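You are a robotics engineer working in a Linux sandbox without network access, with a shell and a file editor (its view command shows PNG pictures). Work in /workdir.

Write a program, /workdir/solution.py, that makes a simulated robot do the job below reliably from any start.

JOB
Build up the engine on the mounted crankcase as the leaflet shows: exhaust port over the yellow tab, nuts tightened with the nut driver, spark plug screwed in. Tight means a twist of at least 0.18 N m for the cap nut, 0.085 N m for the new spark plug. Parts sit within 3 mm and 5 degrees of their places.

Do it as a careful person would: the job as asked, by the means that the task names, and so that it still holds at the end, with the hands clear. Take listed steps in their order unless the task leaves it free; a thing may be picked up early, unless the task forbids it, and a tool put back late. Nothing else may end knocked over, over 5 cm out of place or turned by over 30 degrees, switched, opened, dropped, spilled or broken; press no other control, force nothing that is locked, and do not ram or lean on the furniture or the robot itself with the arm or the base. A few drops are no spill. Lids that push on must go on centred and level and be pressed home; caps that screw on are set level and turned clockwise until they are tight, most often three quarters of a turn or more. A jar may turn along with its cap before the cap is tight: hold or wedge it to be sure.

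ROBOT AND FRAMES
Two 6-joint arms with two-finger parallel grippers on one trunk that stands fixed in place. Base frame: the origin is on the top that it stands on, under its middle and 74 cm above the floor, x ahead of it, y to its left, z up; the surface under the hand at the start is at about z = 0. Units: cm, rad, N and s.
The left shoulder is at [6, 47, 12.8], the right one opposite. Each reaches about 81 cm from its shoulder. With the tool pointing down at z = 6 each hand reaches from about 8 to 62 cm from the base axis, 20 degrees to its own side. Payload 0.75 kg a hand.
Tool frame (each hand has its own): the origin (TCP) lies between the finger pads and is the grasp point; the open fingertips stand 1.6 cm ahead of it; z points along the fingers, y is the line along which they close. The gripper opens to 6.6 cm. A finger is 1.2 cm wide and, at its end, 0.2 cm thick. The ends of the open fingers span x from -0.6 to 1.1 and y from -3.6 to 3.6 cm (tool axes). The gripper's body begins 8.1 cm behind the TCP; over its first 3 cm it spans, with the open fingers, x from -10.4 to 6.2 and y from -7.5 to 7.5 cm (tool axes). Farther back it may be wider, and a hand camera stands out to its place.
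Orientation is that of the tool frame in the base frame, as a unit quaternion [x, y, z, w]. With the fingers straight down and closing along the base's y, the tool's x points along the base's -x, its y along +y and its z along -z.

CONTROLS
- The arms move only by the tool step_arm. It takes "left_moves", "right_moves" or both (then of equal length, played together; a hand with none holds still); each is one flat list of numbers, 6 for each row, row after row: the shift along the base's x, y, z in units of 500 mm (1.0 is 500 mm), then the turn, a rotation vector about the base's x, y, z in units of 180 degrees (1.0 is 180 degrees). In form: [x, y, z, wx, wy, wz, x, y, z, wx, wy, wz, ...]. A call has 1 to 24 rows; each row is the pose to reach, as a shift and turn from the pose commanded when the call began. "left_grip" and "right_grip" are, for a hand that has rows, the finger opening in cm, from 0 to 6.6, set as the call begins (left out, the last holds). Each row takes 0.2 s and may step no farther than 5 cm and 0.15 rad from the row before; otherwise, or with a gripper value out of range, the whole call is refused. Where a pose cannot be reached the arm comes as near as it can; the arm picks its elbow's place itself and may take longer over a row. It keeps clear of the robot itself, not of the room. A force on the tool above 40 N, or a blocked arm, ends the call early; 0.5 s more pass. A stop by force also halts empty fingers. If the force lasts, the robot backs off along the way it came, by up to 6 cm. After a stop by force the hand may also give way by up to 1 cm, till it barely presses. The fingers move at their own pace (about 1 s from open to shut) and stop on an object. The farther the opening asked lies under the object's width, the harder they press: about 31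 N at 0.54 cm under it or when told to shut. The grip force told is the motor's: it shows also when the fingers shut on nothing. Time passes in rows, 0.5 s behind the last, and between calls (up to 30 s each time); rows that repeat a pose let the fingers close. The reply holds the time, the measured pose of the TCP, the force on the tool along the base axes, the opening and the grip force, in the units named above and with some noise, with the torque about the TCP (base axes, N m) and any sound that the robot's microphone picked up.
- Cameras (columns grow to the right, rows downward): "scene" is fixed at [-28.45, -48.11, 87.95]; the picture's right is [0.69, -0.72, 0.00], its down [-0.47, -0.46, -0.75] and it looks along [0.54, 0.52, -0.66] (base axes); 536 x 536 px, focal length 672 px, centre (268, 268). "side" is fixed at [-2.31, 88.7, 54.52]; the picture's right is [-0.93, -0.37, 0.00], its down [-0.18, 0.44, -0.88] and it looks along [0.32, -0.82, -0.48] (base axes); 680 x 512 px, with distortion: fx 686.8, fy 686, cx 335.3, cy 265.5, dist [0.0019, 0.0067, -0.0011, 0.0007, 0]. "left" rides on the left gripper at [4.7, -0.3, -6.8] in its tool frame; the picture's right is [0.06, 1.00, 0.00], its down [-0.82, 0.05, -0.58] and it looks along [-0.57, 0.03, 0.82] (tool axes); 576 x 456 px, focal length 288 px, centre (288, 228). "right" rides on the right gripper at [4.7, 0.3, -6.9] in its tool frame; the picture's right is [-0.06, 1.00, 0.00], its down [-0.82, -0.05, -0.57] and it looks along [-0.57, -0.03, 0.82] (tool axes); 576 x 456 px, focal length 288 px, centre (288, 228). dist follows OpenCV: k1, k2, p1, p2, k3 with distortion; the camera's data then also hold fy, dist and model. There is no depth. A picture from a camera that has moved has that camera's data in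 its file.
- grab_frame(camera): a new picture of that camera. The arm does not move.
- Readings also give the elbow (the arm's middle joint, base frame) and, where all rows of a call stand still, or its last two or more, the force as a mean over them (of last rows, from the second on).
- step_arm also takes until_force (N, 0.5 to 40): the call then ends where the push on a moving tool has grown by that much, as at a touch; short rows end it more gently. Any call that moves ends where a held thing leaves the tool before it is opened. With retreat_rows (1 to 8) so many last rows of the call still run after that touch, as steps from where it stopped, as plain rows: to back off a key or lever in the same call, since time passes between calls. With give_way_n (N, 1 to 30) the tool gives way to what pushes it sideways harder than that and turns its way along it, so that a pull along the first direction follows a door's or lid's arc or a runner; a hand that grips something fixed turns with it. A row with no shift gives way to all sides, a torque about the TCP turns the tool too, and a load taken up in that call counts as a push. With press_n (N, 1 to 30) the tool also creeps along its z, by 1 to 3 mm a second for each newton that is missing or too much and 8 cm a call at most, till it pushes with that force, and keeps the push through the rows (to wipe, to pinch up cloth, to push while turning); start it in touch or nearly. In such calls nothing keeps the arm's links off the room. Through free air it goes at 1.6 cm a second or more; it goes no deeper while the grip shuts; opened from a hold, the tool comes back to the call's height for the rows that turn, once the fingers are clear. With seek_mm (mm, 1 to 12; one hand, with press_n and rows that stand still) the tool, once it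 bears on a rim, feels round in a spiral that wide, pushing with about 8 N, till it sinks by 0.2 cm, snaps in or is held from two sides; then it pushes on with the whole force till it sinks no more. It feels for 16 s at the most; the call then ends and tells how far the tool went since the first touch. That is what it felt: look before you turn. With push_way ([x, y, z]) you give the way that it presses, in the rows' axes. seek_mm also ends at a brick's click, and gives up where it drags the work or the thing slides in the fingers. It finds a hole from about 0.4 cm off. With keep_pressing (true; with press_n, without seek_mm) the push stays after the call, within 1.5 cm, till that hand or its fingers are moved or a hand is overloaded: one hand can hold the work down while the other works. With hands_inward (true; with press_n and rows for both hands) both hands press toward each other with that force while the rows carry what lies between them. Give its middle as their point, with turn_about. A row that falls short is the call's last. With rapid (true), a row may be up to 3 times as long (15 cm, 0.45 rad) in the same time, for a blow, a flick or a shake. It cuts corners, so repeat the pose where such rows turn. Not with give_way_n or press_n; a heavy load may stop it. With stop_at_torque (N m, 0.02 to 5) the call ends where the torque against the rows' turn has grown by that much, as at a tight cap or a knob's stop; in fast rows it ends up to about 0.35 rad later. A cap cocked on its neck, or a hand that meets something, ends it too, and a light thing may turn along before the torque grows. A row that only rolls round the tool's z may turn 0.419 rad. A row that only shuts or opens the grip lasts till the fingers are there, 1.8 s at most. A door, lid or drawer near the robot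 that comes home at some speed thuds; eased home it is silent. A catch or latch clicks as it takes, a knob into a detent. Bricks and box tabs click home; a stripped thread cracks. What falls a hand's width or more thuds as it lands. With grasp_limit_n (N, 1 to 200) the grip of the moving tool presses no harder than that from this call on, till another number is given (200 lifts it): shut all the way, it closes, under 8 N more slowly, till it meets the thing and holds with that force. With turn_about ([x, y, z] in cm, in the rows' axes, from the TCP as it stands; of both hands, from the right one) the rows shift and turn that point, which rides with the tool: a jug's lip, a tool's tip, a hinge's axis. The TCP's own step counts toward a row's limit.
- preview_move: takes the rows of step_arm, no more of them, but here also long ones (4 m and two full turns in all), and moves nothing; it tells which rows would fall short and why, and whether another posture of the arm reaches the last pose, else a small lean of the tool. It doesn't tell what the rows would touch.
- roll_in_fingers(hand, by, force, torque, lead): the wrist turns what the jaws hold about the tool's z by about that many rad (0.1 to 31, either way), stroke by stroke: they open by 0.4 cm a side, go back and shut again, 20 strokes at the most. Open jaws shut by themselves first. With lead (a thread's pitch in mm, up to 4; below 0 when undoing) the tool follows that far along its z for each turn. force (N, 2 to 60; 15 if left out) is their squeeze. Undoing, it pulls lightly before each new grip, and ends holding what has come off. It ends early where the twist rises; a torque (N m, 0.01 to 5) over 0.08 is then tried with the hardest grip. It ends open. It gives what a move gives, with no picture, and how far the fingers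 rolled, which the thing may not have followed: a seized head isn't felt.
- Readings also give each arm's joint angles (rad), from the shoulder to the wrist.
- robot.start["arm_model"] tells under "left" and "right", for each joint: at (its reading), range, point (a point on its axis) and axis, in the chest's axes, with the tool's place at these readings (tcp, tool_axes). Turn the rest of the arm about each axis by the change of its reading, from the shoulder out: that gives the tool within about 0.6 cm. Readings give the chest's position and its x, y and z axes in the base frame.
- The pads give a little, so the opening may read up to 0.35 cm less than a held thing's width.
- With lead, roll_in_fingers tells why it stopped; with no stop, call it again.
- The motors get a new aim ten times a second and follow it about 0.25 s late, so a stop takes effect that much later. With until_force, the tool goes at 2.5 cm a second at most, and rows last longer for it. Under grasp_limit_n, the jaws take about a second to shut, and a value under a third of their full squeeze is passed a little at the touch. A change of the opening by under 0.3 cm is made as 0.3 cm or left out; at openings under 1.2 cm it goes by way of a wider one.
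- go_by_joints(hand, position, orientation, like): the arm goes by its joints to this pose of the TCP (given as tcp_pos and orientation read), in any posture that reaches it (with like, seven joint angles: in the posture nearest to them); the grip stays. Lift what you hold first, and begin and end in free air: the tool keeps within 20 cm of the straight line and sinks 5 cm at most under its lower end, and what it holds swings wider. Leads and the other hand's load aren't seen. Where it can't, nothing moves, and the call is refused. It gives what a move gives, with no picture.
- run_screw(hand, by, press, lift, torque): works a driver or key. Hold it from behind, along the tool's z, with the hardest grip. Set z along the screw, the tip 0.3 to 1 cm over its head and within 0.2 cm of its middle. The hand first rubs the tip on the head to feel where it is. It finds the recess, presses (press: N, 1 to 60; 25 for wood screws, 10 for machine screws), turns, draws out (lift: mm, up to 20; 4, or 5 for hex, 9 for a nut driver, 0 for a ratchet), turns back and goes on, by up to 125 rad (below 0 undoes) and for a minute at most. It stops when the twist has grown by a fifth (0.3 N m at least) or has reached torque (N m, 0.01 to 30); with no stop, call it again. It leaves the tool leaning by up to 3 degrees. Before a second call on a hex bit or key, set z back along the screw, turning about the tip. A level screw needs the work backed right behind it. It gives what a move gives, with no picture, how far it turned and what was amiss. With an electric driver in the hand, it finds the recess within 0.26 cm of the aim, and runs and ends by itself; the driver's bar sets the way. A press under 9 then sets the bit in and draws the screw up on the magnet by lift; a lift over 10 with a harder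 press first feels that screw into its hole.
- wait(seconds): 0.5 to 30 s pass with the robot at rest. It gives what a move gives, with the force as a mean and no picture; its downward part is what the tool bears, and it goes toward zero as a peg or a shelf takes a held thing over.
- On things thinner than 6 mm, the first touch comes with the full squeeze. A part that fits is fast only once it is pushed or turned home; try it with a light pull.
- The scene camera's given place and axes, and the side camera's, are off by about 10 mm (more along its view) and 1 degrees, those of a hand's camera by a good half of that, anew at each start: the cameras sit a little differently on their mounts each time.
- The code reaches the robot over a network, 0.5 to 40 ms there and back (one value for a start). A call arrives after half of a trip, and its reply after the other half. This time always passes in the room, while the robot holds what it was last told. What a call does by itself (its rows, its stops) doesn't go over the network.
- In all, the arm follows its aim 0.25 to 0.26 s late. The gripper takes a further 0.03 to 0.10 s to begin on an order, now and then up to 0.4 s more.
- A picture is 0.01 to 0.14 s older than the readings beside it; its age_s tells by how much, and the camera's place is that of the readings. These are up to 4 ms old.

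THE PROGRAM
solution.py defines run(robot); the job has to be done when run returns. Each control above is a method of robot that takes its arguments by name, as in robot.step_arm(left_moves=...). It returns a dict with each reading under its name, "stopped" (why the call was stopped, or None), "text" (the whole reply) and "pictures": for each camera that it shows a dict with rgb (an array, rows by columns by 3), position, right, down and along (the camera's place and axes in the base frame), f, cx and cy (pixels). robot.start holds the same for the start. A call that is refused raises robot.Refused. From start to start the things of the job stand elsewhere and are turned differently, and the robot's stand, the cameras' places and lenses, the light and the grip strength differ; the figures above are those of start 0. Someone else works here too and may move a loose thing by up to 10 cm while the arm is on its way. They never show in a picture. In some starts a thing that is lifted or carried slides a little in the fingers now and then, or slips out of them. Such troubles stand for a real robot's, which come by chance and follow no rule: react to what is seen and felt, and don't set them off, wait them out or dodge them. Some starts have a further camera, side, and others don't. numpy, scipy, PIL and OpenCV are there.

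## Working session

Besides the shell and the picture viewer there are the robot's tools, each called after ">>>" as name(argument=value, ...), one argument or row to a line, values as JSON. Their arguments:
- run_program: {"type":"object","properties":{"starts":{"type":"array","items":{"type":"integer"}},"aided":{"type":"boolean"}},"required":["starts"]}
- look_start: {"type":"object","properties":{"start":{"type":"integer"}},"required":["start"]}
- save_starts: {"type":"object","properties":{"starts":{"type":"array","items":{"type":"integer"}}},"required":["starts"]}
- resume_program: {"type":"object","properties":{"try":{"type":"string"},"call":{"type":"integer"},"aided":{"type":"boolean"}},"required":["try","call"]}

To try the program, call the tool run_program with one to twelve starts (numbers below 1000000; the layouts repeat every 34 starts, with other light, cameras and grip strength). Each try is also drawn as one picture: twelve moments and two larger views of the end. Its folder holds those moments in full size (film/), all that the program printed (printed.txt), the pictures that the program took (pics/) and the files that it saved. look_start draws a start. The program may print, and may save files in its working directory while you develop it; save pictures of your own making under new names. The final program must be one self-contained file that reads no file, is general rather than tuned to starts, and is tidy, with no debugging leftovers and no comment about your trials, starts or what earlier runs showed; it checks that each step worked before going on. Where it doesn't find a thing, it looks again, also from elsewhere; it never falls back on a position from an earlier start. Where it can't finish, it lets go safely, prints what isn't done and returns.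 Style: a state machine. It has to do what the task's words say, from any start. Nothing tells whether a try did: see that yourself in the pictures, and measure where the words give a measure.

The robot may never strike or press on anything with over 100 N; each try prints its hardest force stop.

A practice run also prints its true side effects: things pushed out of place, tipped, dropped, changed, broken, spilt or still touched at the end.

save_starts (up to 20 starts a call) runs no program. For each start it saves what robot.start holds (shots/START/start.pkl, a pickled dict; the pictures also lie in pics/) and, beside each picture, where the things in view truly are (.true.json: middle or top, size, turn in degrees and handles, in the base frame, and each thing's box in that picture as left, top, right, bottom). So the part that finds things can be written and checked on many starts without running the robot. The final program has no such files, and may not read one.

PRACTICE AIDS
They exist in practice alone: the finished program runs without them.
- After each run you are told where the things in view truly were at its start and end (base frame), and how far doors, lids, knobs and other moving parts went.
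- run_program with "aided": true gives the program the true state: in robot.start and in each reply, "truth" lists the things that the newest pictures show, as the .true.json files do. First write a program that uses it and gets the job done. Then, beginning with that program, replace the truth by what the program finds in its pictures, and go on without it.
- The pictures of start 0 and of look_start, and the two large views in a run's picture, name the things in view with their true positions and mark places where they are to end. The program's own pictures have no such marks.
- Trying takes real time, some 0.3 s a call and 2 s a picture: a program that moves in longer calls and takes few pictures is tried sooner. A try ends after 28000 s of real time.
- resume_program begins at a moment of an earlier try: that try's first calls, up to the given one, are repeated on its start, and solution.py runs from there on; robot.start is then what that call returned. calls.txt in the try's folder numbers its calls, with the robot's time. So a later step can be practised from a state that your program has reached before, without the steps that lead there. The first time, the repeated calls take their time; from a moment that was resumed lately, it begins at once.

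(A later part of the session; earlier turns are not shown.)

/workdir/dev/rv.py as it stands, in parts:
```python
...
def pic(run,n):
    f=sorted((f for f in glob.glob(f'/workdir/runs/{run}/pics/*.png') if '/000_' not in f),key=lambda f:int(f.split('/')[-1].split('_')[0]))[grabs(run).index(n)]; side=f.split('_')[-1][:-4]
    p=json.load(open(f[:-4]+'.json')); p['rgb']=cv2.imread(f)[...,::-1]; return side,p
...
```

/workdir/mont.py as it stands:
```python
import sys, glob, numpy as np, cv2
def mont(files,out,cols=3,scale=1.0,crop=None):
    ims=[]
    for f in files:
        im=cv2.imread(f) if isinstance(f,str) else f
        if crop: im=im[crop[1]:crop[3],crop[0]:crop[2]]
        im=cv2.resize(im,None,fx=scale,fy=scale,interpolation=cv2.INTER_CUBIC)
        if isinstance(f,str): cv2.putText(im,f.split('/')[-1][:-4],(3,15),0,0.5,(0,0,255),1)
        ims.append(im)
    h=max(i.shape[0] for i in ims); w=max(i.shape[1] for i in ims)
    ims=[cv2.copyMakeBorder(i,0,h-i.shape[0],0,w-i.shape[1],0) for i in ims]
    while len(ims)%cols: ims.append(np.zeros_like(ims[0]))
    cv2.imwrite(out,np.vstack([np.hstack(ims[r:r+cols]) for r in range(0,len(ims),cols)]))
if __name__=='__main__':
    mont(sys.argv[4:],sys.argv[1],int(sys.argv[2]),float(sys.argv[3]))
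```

>>> run_program(
  starts=[0,3,7,9,10,13,15,17,19,21,26,33],
  aided=true,
)

```text
start 0: the program ran to its end; ended at 1100 s after 557 calls; force stops 1, the hardest at 46 N; side effects: none; picture: runs/032_start0/film.png
truly, at the start (base frame, cm): green base gasket middle [41.8, 45.0, 1.6], turned -106.0 degrees; finned cylinder barrel middle [21.7, 29.5, 2.7], turned -172.0 degrees; copper head gasket middle [39.2, 35.7, 1.6], turned -106.0 degrees; cylinder head middle [37.0, 19.9, 1.3], turned -3.0 degrees; cap nut middle [19.9, 15.5, 0.7], turned -175.0 degrees; cap nut middle [43.9, 2.9, 0.7], turned 83.0 degrees; cap nut middle [46.0, -18.4, 0.7], turned -121.0 degrees; cap nut middle [35.0, -23.4, 2.3], turned 154.0 degrees; new spark plug middle [19.3, 3.8, 1.0], turned -14.0 degrees; teal nut driver middle [48.4, -32.5, 8.5], turned -63.0 degrees; gasket rest middle [40.5, 40.3, 0.8], turned -106.0 degrees; nut driver stand middle [48.4, -32.5, 2.0], turned -63.0 degrees; peg board middle [33.9, -19.7, 1.0], turned -86.0 degrees
truly, at the end (base frame, cm): green base gasket middle [32.0, 7.0, 9.9], turned 1.0 degrees; finned cylinder barrel middle [29.5, 4.8, 14.1], turned -97.0 degrees; copper head gasket middle [39.2, 35.7, 1.6], turned -106.0 degrees; cylinder head middle [37.0, 19.9, 1.3], turned -3.0 degrees; cap nut middle [19.9, 15.5, 0.7], turned -175.0 degrees; cap nut middle [43.9, 2.9, 0.7], turned 83.0 degrees; cap nut middle [46.0, -18.4, 0.7], turned -121.0 degrees; cap nut middle [35.0, -23.4, 2.3], turned 154.0 degrees; new spark plug middle [19.3, 3.8, 1.0], turned -14.0 degrees; teal nut driver middle [48.4, -32.5, 8.5], turned -63.0 degrees; gasket rest middle [40.5, 40.3, 0.8], turned -106.0 degrees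; nut driver stand middle [48.4, -32.5, 2.0], turned -63.0 degrees; peg board middle [33.9, -19.7, 1.0], turned -86.0 degrees
Trouble: the base gasket slipped out.
Trouble: the base gasket is not where it was.
Done: fit the base gasket.
Trouble: the barrel slipped out.
Trouble: the left arm was stopped on its way.
Trouble: the barrel is nowhere to be seen.
Trouble: the barrel is nowhere to be seen.
Trouble: the barrel is nowhere to be seen.
Not done: fit the barrel; fit the head gasket; fit the head.

start 3: the program ran to its end; ended at 855 s after 421 calls; force stops 0; side effects: none; picture: runs/032_start3/film.png
truly, at the start (base frame, cm): green base gasket middle [39.0, 33.4, 1.6], turned -121.0 degrees; finned cylinder barrel middle [35.7, 8.4, 2.7], turned 10.0 degrees; copper head gasket middle [34.1, 25.2, 1.6], turned -121.0 degrees; cylinder head middle [15.5, 16.4, 1.3], turned 13.0 degrees; cap nut middle [32.1, -27.3, 2.3], turned -102.0 degrees; cap nut middle [26.8, -26.4, 0.7], turned 136.0 degrees; cap nut middle [40.8, -8.9, 0.7], turned 7.0 degrees; cap nut middle [23.7, -5.8, 0.7], turned 46.0 degrees; new spark plug middle [15.8, -5.5, 1.0], turned -148.0 degrees; peg board middle [36.3, -22.5, 1.0], turned -102.0 degrees; gasket rest middle [36.6, 29.3, 0.8], turned -121.0 degrees; teal nut driver middle [28.9, -46.3, 8.5], turned -91.0 degrees; engine leaflet middle [62.0, -8.0, 13.3], turned -93.0 degrees; nut driver stand middle [28.9, -46.3, 2.0], turned -91.0 degrees
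truly, at the end (base frame, cm): green base gasket middle [29.5, -5.7, 9.6], turned -24.0 degrees; finned cylinder barrel middle [35.7, 8.4, 2.7], turned 10.0 degrees; copper head gasket middle [34.1, 25.2, 1.6], turned -121.0 degrees; cylinder head middle [15.5, 16.4, 1.3], turned 13.0 degrees; cap nut middle [32.1, -27.3, 2.3], turned -102.0 degrees; cap nut middle [26.8, -26.4, 0.7], turned 136.0 degrees; cap nut middle [40.8, -8.9, 0.7], turned 7.0 degrees; cap nut middle [23.7, -5.8, 0.7], turned 46.0 degrees; new spark plug middle [15.8, -5.5, 1.0], turned -148.0 degrees; teal nut driver middle [28.9, -46.3, 8.5], turned -91.0 degrees; nut driver stand middle [28.9, -46.3, 2.0], turned -91.0 degrees; gasket rest middle [36.6, 29.3, 0.8], turned -121.0 degrees; peg board middle [36.3, -22.5, 1.0], turned -102.0 degrees
Trouble: the base gasket slipped out.
Trouble: the base gasket is nowhere to be seen.
Trouble: the base gasket is nowhere to be seen.
Trouble: the base gasket is nowhere to be seen.
Trouble: the base gasket is nowhere to be seen.
Not done: fit the base gasket; fit the barrel; fit the head gasket; fit the head.

start 7: the program ran to its end; ended at 597 s after 290 calls; force stops 0; side effects: none; picture: runs/032_start7/film.png
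truly, at the start (base frame, cm): green base gasket middle [29.3, 39.0, 1.6], turned -51.0 degrees; finned cylinder barrel middle [46.1, 4.5, 2.7], turned -79.0 degrees; copper head gasket middle [35.3, 31.5, 1.6], turned -51.0 degrees; cylinder head middle [10.6, 29.6, 1.3], turned 30.0 degrees; cap nut middle [36.1, -6.0, 0.7], turned -52.0 degrees; cap nut middle [27.0, 12.3, 1.5], turned -165.0 degrees; cap nut middle [26.7, -6.6, 0.7], turned -43.0 degrees; cap nut middle [40.4, -25.2, 0.7], turned -136.0 degrees; new spark plug middle [51.1, -7.7, 1.0], turned 57.0 degrees; teal nut driver middle [36.7, -40.3, 8.5], turned -107.0 degrees; nut driver stand middle [36.7, -40.3, 2.0], turned -107.0 degrees; gasket rest middle [32.3, 35.3, 0.8], turned -51.0 degrees; peg board middle [33.7, -24.2, 1.0], turned -68.0 degrees; engine leaflet middle [66.8, 16.3, 13.3], turned -90.0 degrees
truly, at the end (base frame, cm): green base gasket middle [29.5, 4.7, 9.5], turned 172.0 degrees; finned cylinder barrel middle [46.1, 4.5, 2.7], turned -79.0 degrees; copper head gasket middle [35.3, 31.5, 1.6], turned -51.0 degrees; cylinder head middle [10.6, 29.6, 1.3], turned 30.0 degrees; cap nut middle [36.1, -6.0, 0.7], turned -52.0 degrees; cap nut middle [27.0, 12.3, 1.5], turned -165.0 degrees; cap nut middle [26.7, -6.6, 0.7], turned -43.0 degrees; cap nut middle [40.4, -25.2, 0.7], turned -136.0 degrees; new spark plug middle [51.1, -7.7, 1.0], turned 57.0 degrees; teal nut driver middle [36.7, -40.3, 8.5], turned -107.0 degrees; nut driver stand middle [36.7, -40.3, 2.0], turned -107.0 degrees; gasket rest middle [32.3, 35.3, 0.8], turned -51.0 degrees; peg board middle [33.7, -24.2, 1.0], turned -68.0 degrees
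Trouble: the base gasket slipped out.
Trouble: the base gasket is nowhere to be seen.
Trouble: the base gasket is nowhere to be seen.
Trouble: the base gasket is not where it was.
Trouble: the base gasket is not where it was.
Not done: fit the base gasket; fit the barrel; fit the head gasket; fit the head.

start 9: the program ran to its end; ended at 1216 s after 585 calls; force stops 0; side effects: none; picture: runs/032_start9/film.png
truly, at the start (base frame, cm): green base gasket middle [22.8, 26.0, 1.6], turned -70.0 degrees; finned cylinder barrel middle [37.0, 16.7, 2.7], turned -4.0 degrees; copper head gasket middle [26.1, 17.0, 1.6], turned -70.0 degrees; cylinder head middle [9.4, 21.7, 1.3], turned -160.0 degrees; cap nut middle [31.0, -13.3, 0.7], turned 126.0 degrees; cap nut middle [32.5, 0.2, 1.5], turned 87.0 degrees; cap nut middle [15.2, -5.5, 0.7], turned -146.0 degrees; cap nut middle [40.5, -13.1, 0.7], turned -8.0 degrees; new spark plug middle [32.2, -7.5, 1.0], turned 142.0 degrees; gasket rest middle [24.5, 21.5, 0.8], turned -70.0 degrees; peg board middle [31.0, -25.0, 1.0], turned -90.0 degrees; engine leaflet middle [57.3, 5.8, 13.3], turned -99.0 degrees; teal nut driver middle [36.4, -42.9, 8.5], turned -104.0 degrees
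truly, at the end (base frame, cm): green base gasket middle [27.0, 2.0, 9.9], turned 0.0 degrees; finned cylinder barrel middle [29.2, -0.3, 14.6], turned -78.0 degrees; copper head gasket middle [26.2, 16.9, 1.6], turned -69.0 degrees; cylinder head middle [9.4, 21.7, 1.3], turned -160.0 degrees; cap nut middle [31.0, -13.3, 0.7], turned 126.0 degrees; cap nut middle [32.5, 0.2, 1.5], turned 87.0 degrees; cap nut middle [15.2, -5.5, 0.7], turned -146.0 degrees; cap nut middle [40.5, -13.1, 0.7], turned -8.0 degrees; new spark plug middle [32.2, -7.5, 1.0], turned 142.0 degrees; teal nut driver middle [36.4, -42.9, 8.5], turned -104.0 degrees; nut driver stand middle [36.4, -42.9, 2.0], turned -104.0 degrees; peg board middle [31.0, -25.0, 1.0], turned -90.0 degrees; gasket rest middle [24.5, 21.5, 0.8], turned -70.0 degrees
Trouble: the left arm was stopped on its way.
Trouble: the base gasket slipped out.
Done: fit the base gasket.
Trouble: the barrel slipped out.
Trouble: the barrel is nowhere to be seen.
Trouble: the barrel is nowhere to be seen.
Trouble: the barrel is nowhere to be seen.
Trouble: the barrel is nowhere to be seen.
Not done: fit the barrel; fit the head gasket; fit the head.

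start 10: the program ran to its end; ended at 768 s after 392 calls; force stops 4, the hardest at 47 N; side effects: none; picture: runs/032_start10/film.png
truly, at the start (base frame, cm): green base gasket middle [41.0, 25.4, 1.6], turned -92.0 degrees; finned cylinder barrel middle [39.6, -16.8, 2.7], turned -148.0 degrees; copper head gasket middle [40.6, 15.8, 1.6], turned -92.0 degrees; cylinder head middle [24.6, 8.3, 1.3], turned -30.0 degrees; cap nut middle [22.1, -3.9, 0.7], turned 30.0 degrees; cap nut middle [44.4, -4.7, 0.7], turned 8.0 degrees; cap nut middle [40.9, -0.8, 0.7], turned -168.0 degrees; cap nut middle [37.7, -40.4, 2.3], turned 168.0 degrees; new spark plug middle [21.7, -16.9, 1.0], turned -122.0 degrees; gasket rest middle [40.8, 20.6, 0.8], turned -92.0 degrees; peg board middle [38.4, -35.3, 1.0], turned -89.0 degrees; engine leaflet middle [59.7, -6.8, 13.3], turned -83.0 degrees; teal nut driver middle [33.9, -50.1, 8.5], turned -87.0 degrees
truly, at the end (base frame, cm): green base gasket middle [29.7, -10.8, 9.7], turned -69.0 degrees; finned cylinder barrel middle [29.5, -5.8, 14.1], turned -85.0 degrees; copper head gasket middle [40.6, 15.8, 1.6], turned -93.0 degrees; cylinder head middle [24.6, 8.3, 1.3], turned -30.0 degrees; cap nut middle [22.1, -3.9, 0.7], turned 30.0 degrees; cap nut middle [44.4, -4.7, 0.7], turned 8.0 degrees; cap nut middle [40.9, -0.8, 0.7], turned -168.0 degrees; cap nut middle [37.7, -40.4, 2.3], turned 168.0 degrees; new spark plug middle [21.7, -16.9, 1.0], turned -122.0 degrees; teal nut driver middle [33.9, -50.1, 8.5], turned -87.0 degrees; nut driver stand middle [33.9, -50.1, 2.0], turned -87.0 degrees; peg board middle [38.4, -35.3, 1.0], turned -89.0 degrees; gasket rest middle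 [40.9, 20.5, 0.8], turned -93.0 degrees
Trouble: the base gasket slipped out.
Trouble: the base gasket is nowhere to be seen.
Trouble: the base gasket is nowhere to be seen.
Done: fit the base gasket.
Trouble: the barrel slipped out.
Trouble: the right arm was stopped on its way.
Trouble: the right arm was stopped on its way.
Trouble: the right arm was stopped on its way.
Trouble: the right arm was stopped on its way.
Not done: fit the barrel; fit the head gasket; fit the head.

start 13: the program ran to its end; ended at 629 s after 306 calls; force stops 0; side effects: none; picture: runs/032_start13/film.png
truly, at the start (base frame, cm): green base gasket middle [37.0, 12.7, 1.6], turned -94.0 degrees; finned cylinder barrel middle [20.4, -3.5, 2.7], turned -14.0 degrees; copper head gasket middle [36.3, 3.2, 1.6], turned -94.0 degrees; cylinder head middle [24.4, 16.8, 1.3], turned -115.0 degrees; cap nut middle [42.1, -28.6, 0.7], turned 82.0 degrees; cap nut middle [44.6, -38.5, 0.7], turned 81.0 degrees; cap nut middle [28.7, -37.6, 0.7], turned 124.0 degrees; cap nut middle [28.8, -33.6, 0.7], turned 81.0 degrees; new spark plug middle [17.9, -16.1, 1.0], turned -7.0 degrees; peg board middle [36.0, -35.0, 1.0], turned -90.0 degrees; teal nut driver middle [32.6, -55.6, 8.5], turned -52.0 degrees; nut driver stand middle [32.6, -55.6, 2.0], turned -52.0 degrees; engine leaflet middle [58.6, -13.5, 13.3], turned -100.0 degrees
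truly, at the end (base frame, cm): green base gasket middle [35.0, -5.7, 10.1], turned 170.0 degrees; finned cylinder barrel middle [20.4, -3.5, 2.7], turned -14.0 degrees; copper head gasket middle [36.3, 3.2, 1.6], turned -94.0 degrees; cylinder head middle [24.4, 16.8, 1.3], turned -115.0 degrees; cap nut middle [42.1, -28.6, 0.7], turned 82.0 degrees; cap nut middle [44.6, -38.5, 0.7], turned 81.0 degrees; cap nut middle [28.7, -37.6, 0.7], turned 124.0 degrees; cap nut middle [28.8, -33.6, 0.7], turned 81.0 degrees; new spark plug middle [17.9, -16.1, 1.0], turned -7.0 degrees; teal nut driver middle [32.6, -55.6, 8.5], turned -52.0 degrees; nut driver stand middle [32.6, -55.6, 2.0], turned -52.0 degrees; peg board middle [36.0, -35.0, 1.0], turned -90.0 degrees
Trouble: the base gasket slipped out.
Trouble: the base gasket is nowhere to be seen.
Trouble: the base gasket is nowhere to be seen.
Trouble: the base gasket is not where it was.
Trouble: the base gasket is not where it was.
Not done: fit the base gasket; fit the barrel; fit the head gasket; fit the head.

start 15: the program ran to its end; ended at 596 s after 298 calls; force stops 0; side effects: none; picture: runs/032_start15/film.png
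truly, at the start (base frame, cm): green base gasket middle [42.5, 27.6, 1.6], turned -79.0 degrees; finned cylinder barrel middle [13.9, 3.5, 2.7], turned 167.0 degrees; copper head gasket middle [44.3, 18.1, 1.6], turned -79.0 degrees; cylinder head middle [18.7, 20.6, 1.3], turned 15.0 degrees; cap nut middle [46.2, -25.9, 0.7], turned -47.0 degrees; cap nut middle [39.9, 3.3, 0.7], turned 92.0 degrees; cap nut middle [23.4, -21.9, 0.7], turned 9.0 degrees; cap nut middle [23.2, -11.8, 0.7], turned 49.0 degrees; new spark plug middle [43.9, -9.6, 1.0], turned 0.0 degrees; peg board middle [36.0, -35.0, 1.0], turned -90.0 degrees; gasket rest middle [43.4, 22.8, 0.8], turned -79.0 degrees; engine leaflet middle [65.6, -8.5, 13.3], turned -95.0 degrees; nut driver stand middle [30.1, -53.7, 2.0], turned -104.0 degrees
truly, at the end (base frame, cm): green base gasket middle [35.1, -6.3, 10.1], turned -97.0 degrees; finned cylinder barrel middle [13.9, 3.5, 2.7], turned 167.0 degrees; copper head gasket middle [44.3, 18.1, 1.6], turned -79.0 degrees; cylinder head middle [18.7, 20.6, 1.3], turned 15.0 degrees; cap nut middle [46.2, -25.9, 0.7], turned -47.0 degrees; cap nut middle [39.9, 3.3, 0.7], turned 92.0 degrees; cap nut middle [23.4, -21.9, 0.7], turned 9.0 degrees; cap nut middle [23.2, -11.8, 0.7], turned 49.0 degrees; new spark plug middle [43.9, -9.6, 1.0], turned 0.0 degrees; teal nut driver middle [30.1, -53.7, 8.5], turned -104.0 degrees; nut driver stand middle [30.1, -53.7, 2.0], turned -104.0 degrees; peg board middle [36.0, -35.0, 1.0], turned -90.0 degrees; gasket rest middle [43.4, 22.8, 0.8], turned -79.0 degrees
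Trouble: the base gasket slipped out.
Trouble: the base gasket is nowhere to be seen.
Trouble: the base gasket is nowhere to be seen.
Trouble: the base gasket is not where it was.
Trouble: the base gasket is not where it was.
Not done: fit the base gasket; fit the barrel; fit the head gasket; fit the head.

start 17: the program ran to its end; ended at 515 s after 256 calls; force stops 4, the hardest at 58 N; side effects: none; picture: runs/032_start17/film.png
truly, at the start (base frame, cm): green base gasket middle [47.1, 28.6, 1.6], turned -107.0 degrees; finned cylinder barrel middle [20.2, 0.5, 2.7], turned -14.0 degrees; copper head gasket middle [44.4, 19.4, 1.6], turned -107.0 degrees; cylinder head middle [31.1, 21.6, 1.3], turned 175.0 degrees; cap nut middle [40.3, -20.6, 0.7], turned -16.0 degrees; cap nut middle [23.7, -22.9, 0.7], turned -7.0 degrees; cap nut middle [19.9, -8.7, 0.7], turned 56.0 degrees; cap nut middle [48.7, -23.2, 0.7], turned 103.0 degrees; new spark plug middle [50.5, -15.0, 1.0], turned -177.0 degrees; peg board middle [36.0, -35.0, 1.0], turned -90.0 degrees; gasket rest middle [45.8, 24.0, 0.8], turned -107.0 degrees; teal nut driver middle [27.0, -52.3, 8.5], turned -63.0 degrees; engine leaflet middle [65.5, -10.5, 13.3], turned -89.0 degrees; nut driver stand middle [27.0, -52.3, 2.0], turned -63.0 degrees
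truly, at the end (base frame, cm): green base gasket middle [30.7, -10.9, 9.5], turned 136.0 degrees; finned cylinder barrel middle [29.3, -10.3, 14.0], turned -75.0 degrees; copper head gasket middle [44.4, 19.4, 1.6], turned -107.0 degrees; cylinder head middle [31.1, 21.6, 1.3], turned 175.0 degrees; cap nut middle [40.3, -20.6, 0.7], turned -16.0 degrees; cap nut middle [23.7, -22.9, 0.7], turned -7.0 degrees; cap nut middle [19.9, -8.7, 0.7], turned 56.0 degrees; cap nut middle [48.7, -23.2, 0.7], turned 103.0 degrees; new spark plug middle [50.5, -15.0, 1.0], turned -177.0 degrees; teal nut driver middle [27.0, -52.3, 8.5], turned -63.0 degrees; nut driver stand middle [27.0, -52.3, 2.0], turned -63.0 degrees; peg board middle [36.0, -35.0, 1.0], turned -90.0 degrees; gasket rest middle [45.8, 24.0, 0.8], turned -107.0 degrees
Trouble: the base gasket slipped out.
Trouble: the base gasket is nowhere to be seen.
Done: fit the base gasket.
Trouble: the barrel slipped out.
Trouble: the right arm was stopped on its way.
Trouble: the right arm was stopped on its way.
Trouble: the right arm was stopped on its way.
Trouble: the right arm was stopped on its way.
Not done: fit the barrel; fit the head gasket; fit the head.

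start 19: the program ran to its end; ended at 1169 s after 543 calls; force stops 0; side effects: none; picture: runs/032_start19/film.png
truly, at the start (base frame, cm): green base gasket middle [40.8, 23.4, 1.6], turned -94.0 degrees; finned cylinder barrel middle [30.3, 13.4, 2.7], turned -17.0 degrees; copper head gasket middle [40.1, 13.8, 1.6], turned -94.0 degrees; cylinder head middle [26.0, 27.7, 1.3], turned -17.0 degrees; cap nut middle [44.9, -41.8, 0.7], turned 162.0 degrees; cap nut middle [46.9, -17.8, 0.7], turned -141.0 degrees; cap nut middle [46.4, -14.6, 0.7], turned -118.0 degrees; cap nut middle [30.1, -14.7, 0.7], turned -89.0 degrees; new spark plug middle [40.7, -15.9, 1.0], turned 54.0 degrees; teal nut driver middle [28.8, -45.8, 8.5], turned -95.0 degrees; peg board middle [41.7, -32.7, 1.0], turned -80.0 degrees; gasket rest middle [40.5, 18.6, 0.8], turned -94.0 degrees; nut driver stand middle [28.8, -45.8, 2.0], turned -95.0 degrees; engine leaflet middle [64.4, -2.6, 13.3], turned -94.0 degrees
truly, at the end (base frame, cm): green base gasket middle [32.0, -3.0, 9.9], turned -90.0 degrees; finned cylinder barrel middle [29.4, -0.9, 14.0], turned -88.0 degrees; copper head gasket middle [40.1, 13.8, 1.6], turned -94.0 degrees; cylinder head middle [26.0, 27.7, 1.3], turned -17.0 degrees; cap nut middle [44.9, -41.8, 0.7], turned 162.0 degrees; cap nut middle [46.9, -17.8, 0.7], turned -141.0 degrees; cap nut middle [46.4, -14.6, 0.7], turned -118.0 degrees; cap nut middle [30.1, -14.7, 0.7], turned -89.0 degrees; new spark plug middle [40.7, -15.9, 1.0], turned 54.0 degrees; teal nut driver middle [28.8, -45.8, 8.5], turned -95.0 degrees; nut driver stand middle [28.8, -45.8, 2.0], turned -95.0 degrees; peg board middle [41.7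, -32.7, 1.0], turned -80.0 degrees
Trouble: the base gasket slipped out.
Done: fit the base gasket.
Trouble: the barrel slipped out.
Trouble: the barrel is nowhere to be seen.
Trouble: the barrel is nowhere to be seen.
Trouble: the barrel is nowhere to be seen.
Trouble: the barrel is nowhere to be seen.
Not done: fit the barrel; fit the head gasket; fit the head.

start 21: the program ran to its end; ended at 594 s after 285 calls; force stops 3, the hardest at 44 N; side effects: none; picture: runs/032_start21/film.png
truly, at the start (base frame, cm): green base gasket middle [22.1, 22.8, 1.6], turned -54.0 degrees; finned cylinder barrel middle [12.4, -1.4, 2.7], turned 72.0 degrees; copper head gasket middle [27.7, 15.1, 1.6], turned -54.0 degrees; cylinder head middle [3.3, 30.7, 1.3], turned -98.0 degrees; cap nut middle [39.6, -2.6, 0.7], turned 31.0 degrees; cap nut middle [33.8, -29.5, 2.3], turned 179.0 degrees; cap nut middle [35.4, 0.1, 0.7], turned 52.0 degrees; cap nut middle [16.9, -19.9, 0.7], turned 62.0 degrees; new spark plug middle [17.1, -10.0, 1.0], turned 177.0 degrees; gasket rest middle [24.9, 19.0, 0.8], turned -54.0 degrees; peg board middle [30.3, -28.0, 1.0], turned -94.0 degrees; engine leaflet middle [56.9, 4.9, 13.3], turned -92.0 degrees; teal nut driver middle [34.5, -44.4, 8.5], turned -74.0 degrees
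truly, at the end (base frame, cm): green base gasket middle [22.0, 1.9, 9.9], turned -90.0 degrees; finned cylinder barrel middle [24.2, -0.8, 14.5], turned -61.0 degrees; copper head gasket middle [27.7, 15.1, 1.6], turned -54.0 degrees; cylinder head middle [3.3, 30.7, 1.3], turned -98.0 degrees; cap nut middle [39.6, -2.6, 0.7], turned 31.0 degrees; cap nut middle [33.8, -29.5, 2.3], turned 179.0 degrees; cap nut middle [35.4, 0.1, 0.7], turned 52.0 degrees; cap nut middle [16.9, -19.9, 0.7], turned 62.0 degrees; new spark plug middle [17.1, -10.0, 1.0], turned 177.0 degrees; teal nut driver middle [34.5, -44.4, 8.5], turned -74.0 degrees; nut driver stand middle [34.5, -44.4, 2.0], turned -74.0 degrees; peg board middle [30.3, -28.0, 1.0], turned -94.0 degrees; gasket rest middle [24.9, 19.0, 0.8], turned -54.0 degrees
Trouble: the base gasket slipped out.
Done: fit the base gasket.
Trouble: the barrel slipped out.
Trouble: the barrel is nowhere to be seen.
Trouble: the left arm was stopped on its way.
Trouble: the left arm was stopped on its way.
Trouble: the left arm was stopped on its way.
Not done: fit the barrel; fit the head gasket; fit the head.

start 26: the program ran to its end; ended at 1077 s after 531 calls; force stops 1, the hardest at 40 N; side effects: none; picture: runs/032_start26/film.png
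truly, at the start (base frame, cm): green base gasket middle [36.2, 21.5, 1.6], turned -53.0 degrees; finned cylinder barrel middle [53.0, 22.9, 2.7], turned -12.0 degrees; copper head gasket middle [42.0, 13.8, 1.6], turned -53.0 degrees; cylinder head middle [14.7, 10.9, 1.3], turned -146.0 degrees; cap nut middle [24.0, -7.6, 0.7], turned -26.0 degrees; cap nut middle [46.7, -30.6, 2.3], turned -159.0 degrees; cap nut middle [28.1, -31.1, 0.7], turned -90.0 degrees; cap nut middle [49.5, -6.5, 0.7], turned -173.0 degrees; new spark plug middle [30.3, -16.4, 1.2], turned 174.0 degrees; peg board middle [41.7, -24.9, 1.0], turned -78.0 degrees; gasket rest middle [39.1, 17.6, 0.8], turned -53.0 degrees; engine leaflet middle [66.1, -12.9, 13.3], turned -94.0 degrees; teal nut driver middle [51.9, -50.9, 8.5], turned -121.0 degrees
truly, at the end (base frame, cm): green base gasket middle [32.0, -8.0, 9.9], turned 180.0 degrees; finned cylinder barrel middle [34.3, -10.3, 14.6], turned -74.0 degrees; copper head gasket middle [42.0, 13.8, 1.6], turned -53.0 degrees; cylinder head middle [14.7, 10.9, 1.3], turned -146.0 degrees; cap nut middle [24.0, -7.6, 0.7], turned -26.0 degrees; cap nut middle [46.7, -30.6, 2.3], turned -159.0 degrees; cap nut middle [28.1, -31.1, 0.7], turned -90.0 degrees; cap nut middle [49.5, -6.5, 0.7], turned -173.0 degrees; new spark plug middle [30.3, -16.4, 1.2], turned 174.0 degrees; teal nut driver middle [51.9, -50.9, 8.5], turned -121.0 degrees; nut driver stand middle [51.9, -50.9, 2.0], turned -121.0 degrees; peg board middle [41.7, -24.9, 1.0], turned -78.0 degrees
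Trouble: the base gasket slipped out.
Done: fit the base gasket.
Trouble: the barrel slipped out.
Trouble: the right arm was stopped on its way.
Trouble: the barrel is nowhere to be seen.
Trouble: the barrel is nowhere to be seen.
Trouble: the barrel is nowhere to be seen.
Not done: fit the barrel; fit the head gasket; fit the head.

start 33: the program ran to its end; ended at 674 s after 336 calls; force stops 2, the hardest at 40 N; side effects: none; picture: runs/032_start33/film.png
truly, at the start (base frame, cm): green base gasket middle [27.6, 36.8, 1.6], turned -99.0 degrees; finned cylinder barrel middle [32.0, 7.3, 2.7], turned 83.0 degrees; copper head gasket middle [26.1, 27.3, 1.6], turned -99.0 degrees; cylinder head middle [15.7, 17.4, 1.3], turned -145.0 degrees; cap nut middle [35.5, -28.8, 2.3], turned -20.0 degrees; cap nut middle [19.4, -31.0, 0.7], turned 162.0 degrees; cap nut middle [43.7, -26.7, 0.7], turned -78.0 degrees; cap nut middle [33.9, -10.0, 0.7], turned -137.0 degrees; new spark plug middle [21.6, -23.8, 1.0], turned -47.0 degrees; teal nut driver middle [43.4, -36.1, 8.5], turned -102.0 degrees; peg board middle [32.1, -31.1, 1.0], turned -94.0 degrees; nut driver stand middle [43.4, -36.1, 2.0], turned -102.0 degrees; engine leaflet middle [56.7, 2.1, 13.3], turned -105.0 degrees; gasket rest middle [26.8, 32.1, 0.8], turned -99.0 degrees
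truly, at the end (base frame, cm): green base gasket middle [27.0, -3.0, 9.9], turned -1.0 degrees; finned cylinder barrel middle [24.3, -0.8, 14.0], turned -104.0 degrees; copper head gasket middle [26.1, 27.3, 1.6], turned -99.0 degrees; cylinder head middle [15.7, 17.4, 1.3], turned -145.0 degrees; cap nut middle [35.5, -28.8, 2.3], turned -20.0 degrees; cap nut middle [19.4, -31.0, 0.7], turned 162.0 degrees; cap nut middle [43.7, -26.7, 0.7], turned -78.0 degrees; cap nut middle [33.9, -10.0, 0.7], turned -137.0 degrees; new spark plug middle [21.6, -23.8, 1.0], turned -47.0 degrees; teal nut driver middle [43.4, -36.1, 8.5], turned -102.0 degrees; nut driver stand middle [43.4, -36.1, 2.0], turned -102.0 degrees; peg board middle [32.1, -31.1, 1.0], turned -94.0 degrees; gasket rest middle [26.8, 32.1, 0.8], turned -99.0 degrees
Trouble: the base gasket slipped out.
Done: fit the base gasket.
Trouble: the barrel slipped out.
Trouble: the barrel is nowhere to be seen.
Trouble: the right arm was stopped on its way.
Trouble: the right arm was stopped on its way.
Not done: fit the barrel; fit the head gasket; fit the head.
```

```bash
cd /workdir; for s in 0 3 7 9 10 13 15 17 19 21 26 33; do echo "=== $s"; grep -A14 XDROP runs/032_start$s/log.txt | grep "XDROP\|truth" | awk '/XDROP/{print; n=0; next} n<2{print; n++}' | cut -c1-150; done
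```

```text
=== 0
[92 203s] XDROP base gasket [32.13  7.51 19.4 ] 16.378 0.637
[101 218s]    truth [31.9, 7.6, 17.6] [17.6, 17.7] yaw 17.0 tilt 0 mine [32.25  6.88  9.86]
[103 219s]    truth [31.9, 7.6, 17.6] [17.6, 17.7] yaw 17.0 tilt 0 mine [32.25  6.88  9.86]
[175 334s] XDROP barrel [29.92  6.14 19.48] -17.659 2.489
[183 346s]    truth [29.5, 4.8, 14.0] [9.3, 18.8] yaw -89.0 tilt 33 mine [29.77  5.84  2.7 ]
[185 348s]    truth [29.5, 4.8, 14.0] [9.3, 18.8] yaw -89.0 tilt 33 mine [29.77  5.84  2.7 ]
=== 3
[94 203s] XDROP base gasket [31.52 -5.31 19.29] -4.757 2.104
[104 222s]    truth [29.5, -5.7, 9.6] [6.2, 13.1] yaw -24.0 tilt 60 mine [31.59 -5.11  0.07]
[108 230s]    truth [29.5, -5.7, 9.6] [6.2, 13.1] yaw -24.0 tilt 60 mine [31.59 -5.11  0.07]
=== 7
[86 192s] XDROP base gasket [31.21  5.25 19.65] 29.084 2.15
[95 207s]    truth [29.5, 4.7, 9.5] [5.6, 13.4] yaw 172.0 tilt 70 mine [31.17  5.34  0.07]
[97 208s]    truth [29.5, 4.7, 9.5] [5.6, 13.4] yaw 172.0 tilt 70 mine [31.17  5.34  0.07]
=== 9
[131 274s] XDROP base gasket [28.35  2.45 19.61] 19.842 0.87
[139 286s]    truth [27.8, 2.5, 17.6] [17.6, 17.7] yaw 20.0 tilt 0 mine [27.63  1.94  9.82]
[142 292s]    truth [27.8, 2.5, 17.6] [17.6, 17.7] yaw 20.0 tilt 0 mine [27.63  1.94  9.82]
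[200 386s] XDROP barrel [29.1   0.63 18.75] -0.758 2.135
[210 403s]    truth [29.1, -0.2, 14.6] [10.1, 19.1] yaw -84.0 tilt 27 mine [29.6   0.25  2.7 ]
[214 410s]    truth [29.1, -0.2, 14.6] [10.1, 19.1] yaw -84.0 tilt 27 mine [29.6   0.25  2.7 ]
=== 10
[84 192s] XDROP base gasket [31.04 -8.52 19.04] -29.578 0.92
[94 210s]    truth [29.0, -10.1, 9.6] [6.4, 12.9] yaw -105.0 tilt 61 mine [31.84 -8.2   9.85]
[98 217s]    truth [29.0, -10.1, 9.6] [6.4, 12.9] yaw -105.0 tilt 61 mine [31.84 -8.2   9.85]
[288 571s] XDROP barrel [30.52 -7.53 19.31] -13.504 1.528
[297 584s]    truth [28.8, -4.5, 15.7] [11.1, 20.3] yaw -140.0 tilt 56 mine [30.38 -7.39  2.7 ]
[302 592s]    truth [29.6, -5.7, 14.1] [9.5, 18.7] yaw -83.0 tilt 33 mine [30.38 -7.39  2.7 ]
=== 13
[94 202s] XDROP base gasket [33.02 -6.88 19.44] -9.803 1.307
[104 220s]    truth [35.0, -5.7, 10.1] [6.9, 13.3] yaw 170.0 tilt 55 mine [31.99 -7.76  9.79]
[107 226s]    truth [35.0, -5.7, 10.1] [6.9, 13.3] yaw 170.0 tilt 55 mine [31.99 -7.76  9.79]
=== 15
[92 202s] XDROP base gasket [32.74 -7.4  19.45] 12.822 1.633
[102 220s]    truth [35.1, -6.3, 10.1] [6.5, 13.7] yaw -97.0 tilt 59 mine [32.91 -7.47  0.07]
[104 222s]    truth [35.1, -6.3, 10.1] [6.5, 13.7] yaw -97.0 tilt 59 mine [32.91 -7.47  0.07]
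=== 17
[86 193s] XDROP base gasket [30.77 -8.42 19.6 ] 11.559 1.266
[96 212s]    truth [30.0, -10.6, 9.5] [5.6, 13.3] yaw 130.0 tilt 69 mine [31.9  -7.85  9.82]
[100 219s]    truth [30.0, -10.6, 9.5] [5.6, 13.3] yaw 130.0 tilt 69 mine [31.9  -7.85  9.82]
[203 423s] XDROP barrel [32.2  -8.02 19.47] -19.939 0.216
[212 436s]    truth [31.1, -8.8, 20.3] [17.6, 23.0] yaw -85.0 tilt 0 mine [31.88 -7.86 12.59]
[215 440s]    truth [30.5, -8.7, 19.2] [15.1, 23.3] yaw -61.0 tilt 33 mine [31.88 -7.86 12.59]
=== 19
[96 217s] XDROP base gasket [31.73 -3.53 19.65] -19.192 0.423
[106 235s]    truth [32.1, -3.1, 17.6] [17.6, 17.7] yaw 156.0 tilt 0 mine [32.01 -3.13  9.82]
[110 243s]    truth [32.1, -3.1, 17.6] [17.6, 17.7] yaw 156.0 tilt 0 mine [32.01 -3.13  9.82]
[176 359s] XDROP barrel [30.77 -1.05 19.07] 6.153 2.406
[185 376s]    truth [29.3, -0.9, 14.0] [9.2, 18.8] yaw -91.0 tilt 33 mine [30.73 -1.18  2.7 ]
[190 384s]    truth [29.3, -0.9, 14.0] [9.2, 18.8] yaw -92.0 tilt 33 mine [30.73 -1.18  2.7 ]
=== 21
[90 208s] XDROP base gasket [21.85  2.01 18.76] -29.814 0.08
[99 221s]    truth [22.1, 2.0, 17.6] [17.6, 17.7] yaw 150.0 tilt 0 mine [21.79  2.05  9.83]
[103 228s]    truth [22.1, 2.0, 17.6] [17.6, 17.7] yaw 150.0 tilt 0 mine [21.79  2.05  9.83]
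[167 343s] XDROP barrel [23.4   0.4  19.26] 11.53 2.377
[177 360s]    truth [24.1, 0.0, 14.6] [10.0, 19.1] yaw -86.0 tilt 28 mine [25.18  0.76  2.7 ]
[181 369s]    truth [24.1, -0.1, 14.6] [10.0, 19.1] yaw -86.0 tilt 28 mine [25.18  0.76  2.7 ]
=== 26
[90 204s] XDROP base gasket [31.96 -7.9  19.52] -15.527 0.636
[100 222s]    truth [32.6, -8.3, 17.6] [17.6, 17.7] yaw 164.0 tilt 0 mine [31.5  -7.66  9.73]
[104 228s]    truth [32.6, -8.3, 17.6] [17.6, 17.7] yaw 164.0 tilt 0 mine [31.5  -7.66  9.73]
[172 336s] XDROP barrel [31.8  -9.52 18.45] -0.54 2.009
[181 352s]    truth [34.1, -10.1, 14.6] [10.0, 19.1] yaw -85.0 tilt 28 mine [ 31.87 -10.55   2.7 ]
[185 358s]    truth [35.1, -9.8, 15.2] [12.1, 18.3] yaw -49.0 tilt 5 mine [ 31.87 -10.55   2.7 ]
=== 33
[90 204s] XDROP base gasket [27.14 -3.13 19.85] -25.546 0.149
[100 222s]    truth [27.2, -3.0, 17.6] [17.6, 17.7] yaw -116.0 tilt 0 mine [26.93 -3.13  9.82]
[104 230s]    truth [27.2, -3.0, 17.6] [17.6, 17.7] yaw -116.0 tilt 0 mine [26.93 -3.13  9.82]
[195 374s] XDROP barrel [26.76 -2.66 19.31] -1.67 0.528
[205 392s]    truth [24.1, -0.9, 14.0] [9.4, 18.6] yaw -108.0 tilt 31 mine [26.93 -3.13 12.6 ]
[208 398s]    truth [24.1, -0.9, 14.0] [9.4, 18.6] yaw -108.0 tilt 31 mine [26.93 -3.13 12.6 ]
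```

```bash
cd /workdir/dev; cat a1.py; cat > b5.py <<'EOF'
from rv import *
ims=[]
for run,ns in (('032_start3',(104,108)),('032_start13',(104,107)),('032_start17',(96,100)),('032_start0',(183,185)),('032_start9',(210,214)),('032_start33',(205,208))):
    for n in ns:
        im=pic(run,n)[1]['rgb'][...,::-1]; ims.append(cv2.resize(im,(460,364)))
cv2.imwrite('/workdir/view/a.png',np.vstack([np.hstack(ims[i:i+4]) for i in (0,4,8)]))
EOF
python3 b5.py
```

```text
from rv import *
run=sys.argv[1]; ns=[int(a) for a in sys.argv[2:]]
ims=[pic(run,n)[1]['rgb'][...,::-1].copy() for n in ns]
for im,n in zip(ims,ns): cv2.putText(im,str(n),(5,25),0,.8,(0,0,255),2)
while len(ims)%3: ims.append(0*ims[0])
cv2.imwrite('/workdir/view/a.png',np.vstack([np.hstack(ims[k:k+3]) for k in range(0,len(ims),3)]))
```

View /workdir/view/a.png

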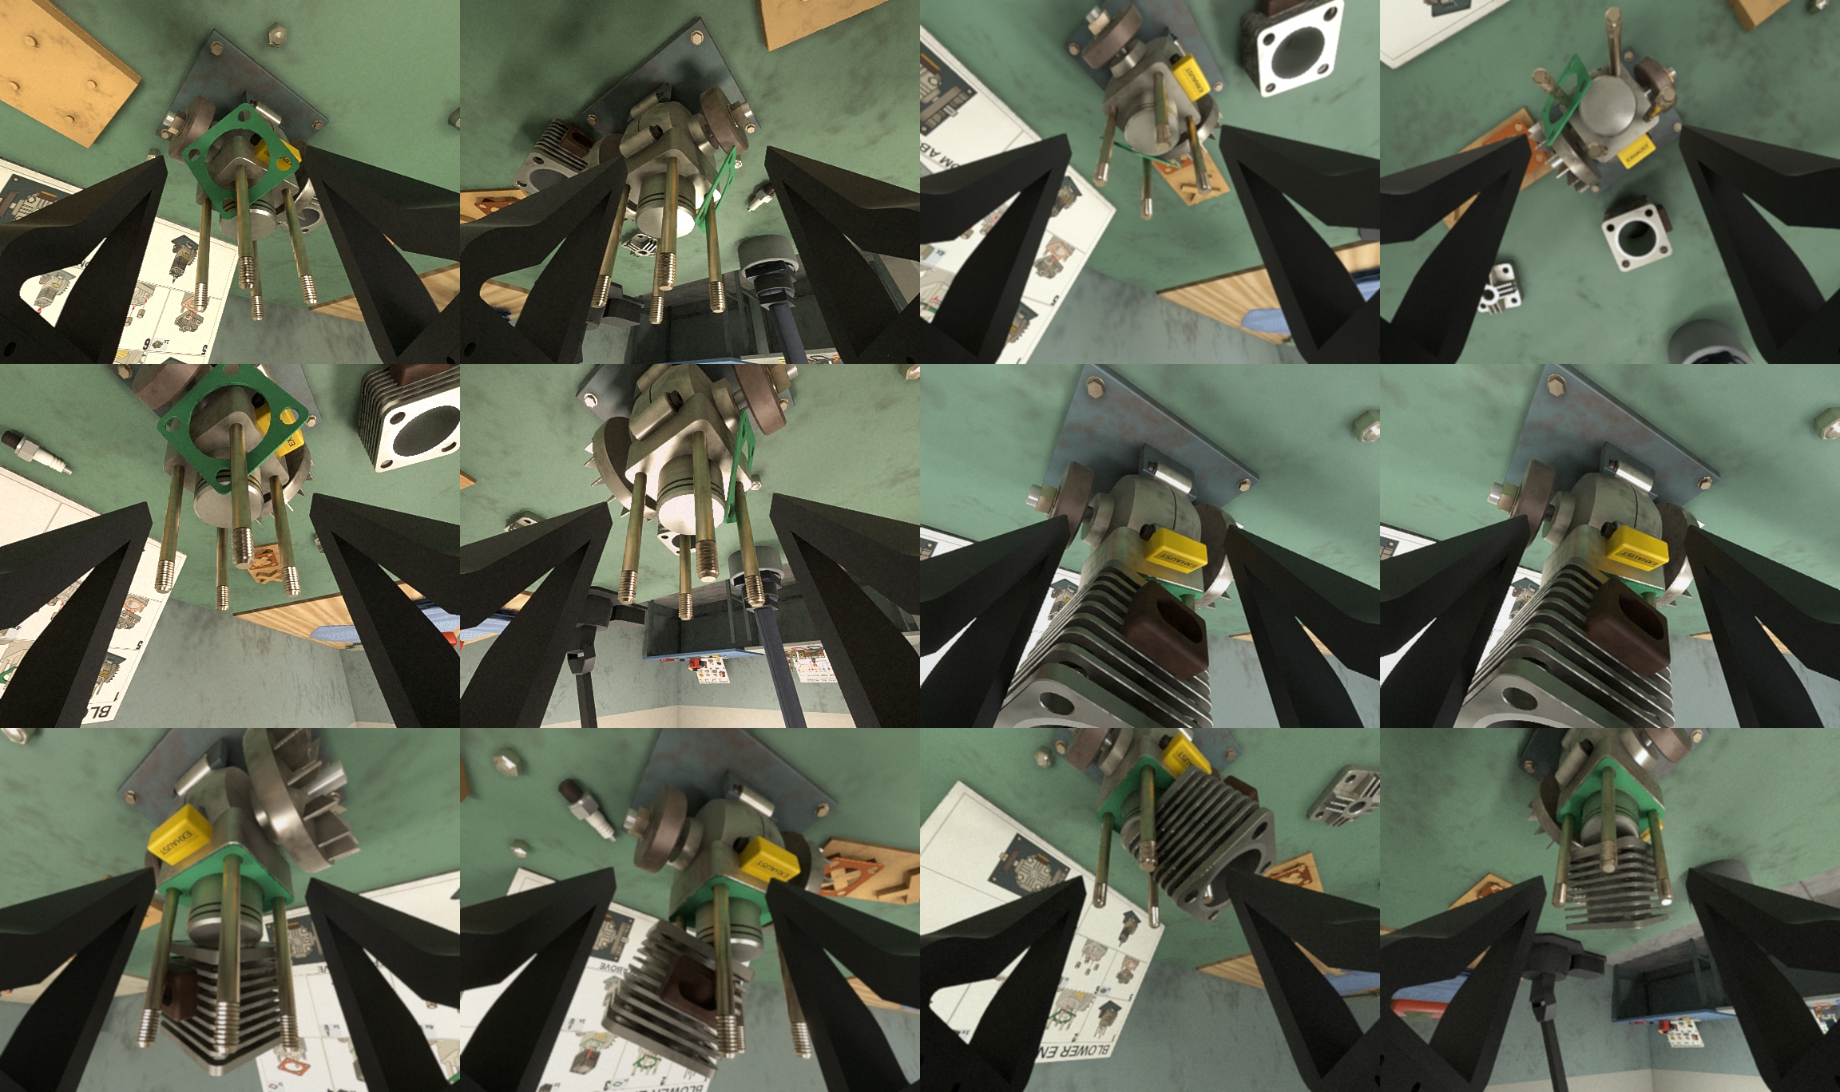

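```bash
cd /workdir/runs; grep -H "left the tool\|leaves the tool\|slipped" 02[4-9]_*/log.txt 030_*/log.txt | grep -v TROUBLE | cut -c1-170 | head -40; echo; for f in 02[4-9]_*/log.txt 030_*/log.txt; do awk -v f=$f '/ crank \[/{c=$4" "$5" "$6} /== put/{w=$0} /left the tool|no longer/{s=1} s&&/anchor/{print f, "crank",c, "|", $4,$5,$6,$7, "|", w; s=0}' $f; done | cut -c1-170
```

```text
024_start137/log.txt:[294 500s]   > step_arm {} | stopped in row 3 (right hand): the held thing left the tool; the commanded pose is now the measured one | stopped in row
024_start138/log.txt:[90 201s]   > step_arm {} | stopped in row 4 (left hand): the held thing left the tool; the commanded pose is now the measured one | stopped in row 4
024_start139/log.txt:[226 395s]   > step_arm {} | stopped in row 5 (left hand): the held thing left the tool; the commanded pose is now the measured one | stopped in row 
024_start141/log.txt:[88 205s]   > step_arm {} | stopped in row 14 (left hand): the held thing left the tool; the commanded pose is now the measured one | heard: thud sto
024_start148/log.txt:[143 291s]   > step_arm {} | stopped in row 5 (right hand): the held thing left the tool; the commanded pose is now the measured one | stopped in row
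024_start148/log.txt:[179 361s]   > step_arm {} | stopped in row 6 (right hand): the held thing left the tool; the commanded pose is now the measured one | stopped in row
024_start150/log.txt:[362 644s]   > step_arm {} | stopped in row 9 (left hand): the held thing left the tool; the commanded pose is now the measured one | stops so far: 1
025_start174/log.txt:[218 396s]   > step_arm {} | stopped in row 5 (right hand): the held thing left the tool; the commanded pose is now the measured one | stopped in row
025_start179/log.txt:[124 251s]   > step_arm {} | stopped in row 5 (left hand): the held thing left the tool; the commanded pose is now the measured one | stopped in row 
025_start195/log.txt:[396 658s]   > step_arm {} | stopped in row 6 (right hand): the held thing left the tool; the commanded pose is now the measured one | stopped in row
025_start197/log.txt:[666 1373s]   > step_arm {} | stopped in row 10 (right hand): the held thing left the tool; the commanded pose is now the measured one | heard: thud 
025_start200/log.txt:[268 460s]   > step_arm {} | stopped in row 4 (right hand): the held thing left the tool; the commanded pose is now the measured one | stopped in row
026_start195/log.txt:[464 850s]   > step_arm {} | stopped in row 4 (right hand): the held thing left the tool; the commanded pose is now the measured one | stopped in row
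027_start212/log.txt:[424 756s]   > step_arm {} | stopped in row 1 (left hand): the held thing left the tool; the commanded pose is now the measured one | heard: thud sto
027_start220/log.txt:[673 1290s]   > step_arm {} | stopped in row 1 (right hand): the held thing left the tool; the commanded pose is now the measured one | stopped in ro
027_start220/log.txt:[692 1318s]   > step_arm {} | stopped in row 5 (right hand): the held thing left the tool; the commanded pose is now the measured one | stopped in ro
027_start223/log.txt:[307 527s]   > step_arm {} | stopped in row 1 (right hand): the held thing left the tool; the commanded pose is now the measured one | stopped in row
027_start230/log.txt:[129 256s]   > step_arm {} | stopped in row 13 (right hand): the held thing left the tool; the commanded pose is now the measured one | stopped in ro
027_start232/log.txt:[87 201s]   > step_arm {} | stopped in row 13 (left hand): the held thing left the tool; the commanded pose is now the measured one | heard: thud sto
027_start232/log.txt:[710 1422s]   > step_arm {} | stopped in row 1 (right hand): the held thing left the tool; the commanded pose is now the measured one | stopped in ro
030_start243/log.txt:[173 335s]   > step_arm {} | stopped in row 19 (left hand): the held thing left the tool; the commanded pose is now the measured one | stopped in row
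030_start243/log.txt:[205 390s]   > step_arm {} | stopped in row 3 (left hand): the held thing left the tool; the commanded pose is now the measured one | stopped in row 
030_start243/log.txt:[225 426s]   > step_arm {} | stopped in row 3 (left hand): the held thing left the tool; the commanded pose is now the measured one | stopped in row 
030_start243/log.txt:[245 459s]   > step_arm {} | stopped in row 14 (left hand): the held thing left the tool; the commanded pose is now the measured one | heard: thud st
030_start252/log.txt:[871 1934s]   > step_arm {} | stopped in row 8 (right hand): the held thing left the tool; the commanded pose is now the measured one | stopped in ro

024_start137/log.txt crank [31.8 1.88 -0.03] | [0.01 0.07 0.01] [0.18 | [279 479s] == put start cap nut 2
024_start138/log.txt crank [27.18 -2.97 -0.07] | [ 0.02 0.01 -0. | [87 191s] == put fit the base gasket
024_start139/log.txt crank [32.19 -3.3 -0.06] | [ 0. -0.01 0. | [225 392s] == put fit the head gasket
024_start141/log.txt crank [22.23 2.34 -0.04] | [-0.01 0.03 0.01] [0.06 | [86 198s] == put fit the base gasket
024_start148/log.txt crank [26.63 -2.79 -0.06] | [-0.31 -0.01 0.02] [ | [142 288s] == put fit the barrel
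024_start148/log.txt crank [26.63 -2.79 -0.06] | [-0.24 0.02 -0.05] [0.07 | [178 358s] == put fit the barrel
024_start150/log.txt crank [32.13 2.12 -0.07] | [-0.02 0.01 -0.05] [-0.14 | [325 594s] == put start cap nut 3
025_start174/log.txt crank [22.08 2.26 -0.08] | [29.88 50. 32.03]  | [205 376s] == put start cap nut 1
025_start179/log.txt crank [27.83 1.94 -0.02] | [37.63 16.88 20.93]  | [123 248s] == put fit the barrel
025_start195/log.txt crank [31.81 7.21 -0.06] | [29.95 50.09 31.98]  | [395 655s] == put tighten cap nut 1
025_start197/log.txt crank [22.22 2.08 -0.1 | [29.92 50.02 31.93]  | [665 1369s] == put screw in the spark plug
025_start200/log.txt crank [21.87 -8.07 -0.07] | [29.92 49.9 31.95]  | [227 397s] == put start cap nut 1
026_start195/log.txt crank  | [29.98 49.84 32.22]  | [461 845s] == put tighten cap nut 1
027_start212/log.txt crank [16.61 7.06 -0.07] | [18.74 9.69 32.61]  | [422 754s] == put tighten cap nut 2
027_start220/log.txt crank [21.98 -2.84 -0.05] | [29.83 50.08 31.98]  | [672 1288s] == put screw in the spark plug
027_start220/log.txt crank [21.98 -2.84 -0.05] | [29.45 50.05 32.15]  | [691 1315s] == put screw in the spark plug
027_start223/log.txt crank [32.12 -3.16 -0.07] | [30.04 49.97 32.04]  | [291 505s] == put start cap nut 3
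027_start230/log.txt crank [31.54 -7.66 -0.1 | [30.03 50.16 31.72]  | [89 196s] == put fit the base gasket
027_start232/log.txt crank [26.54 -3.07 -0.1 | [30.25 5.68 21.28]  | [85 194s] == put fit the base gasket
027_start232/log.txt crank [26.54 -3.07 -0.1 | [30.01 50.05 31.88]  | [709 1421s] == put screw in the spark plug
030_start243/log.txt crank [22.05 2.4 -0.1 | [24.07 6.86 22.86]  | [171 327s] == put fit the head gasket
030_start243/log.txt crank [22.05 2.4 -0.1 | [28.79 12.16 4.3 ] | [171 327s] == put fit the head gasket
030_start243/log.txt crank [22.05 2.4 -0.1 | [28.67 11.36 4.29]  | [171 327s] == put fit the head gasket
030_start243/log.txt crank [22.05 2.4 -0.1 | [29.38 8.94 22.38]  | [243 452s] == put fit the head gasket
030_start252/log.txt crank [32.09 1.94 -0.06] | [30.06 50.08 31.88]  | [870 1930s] == put screw in the spark plug
```

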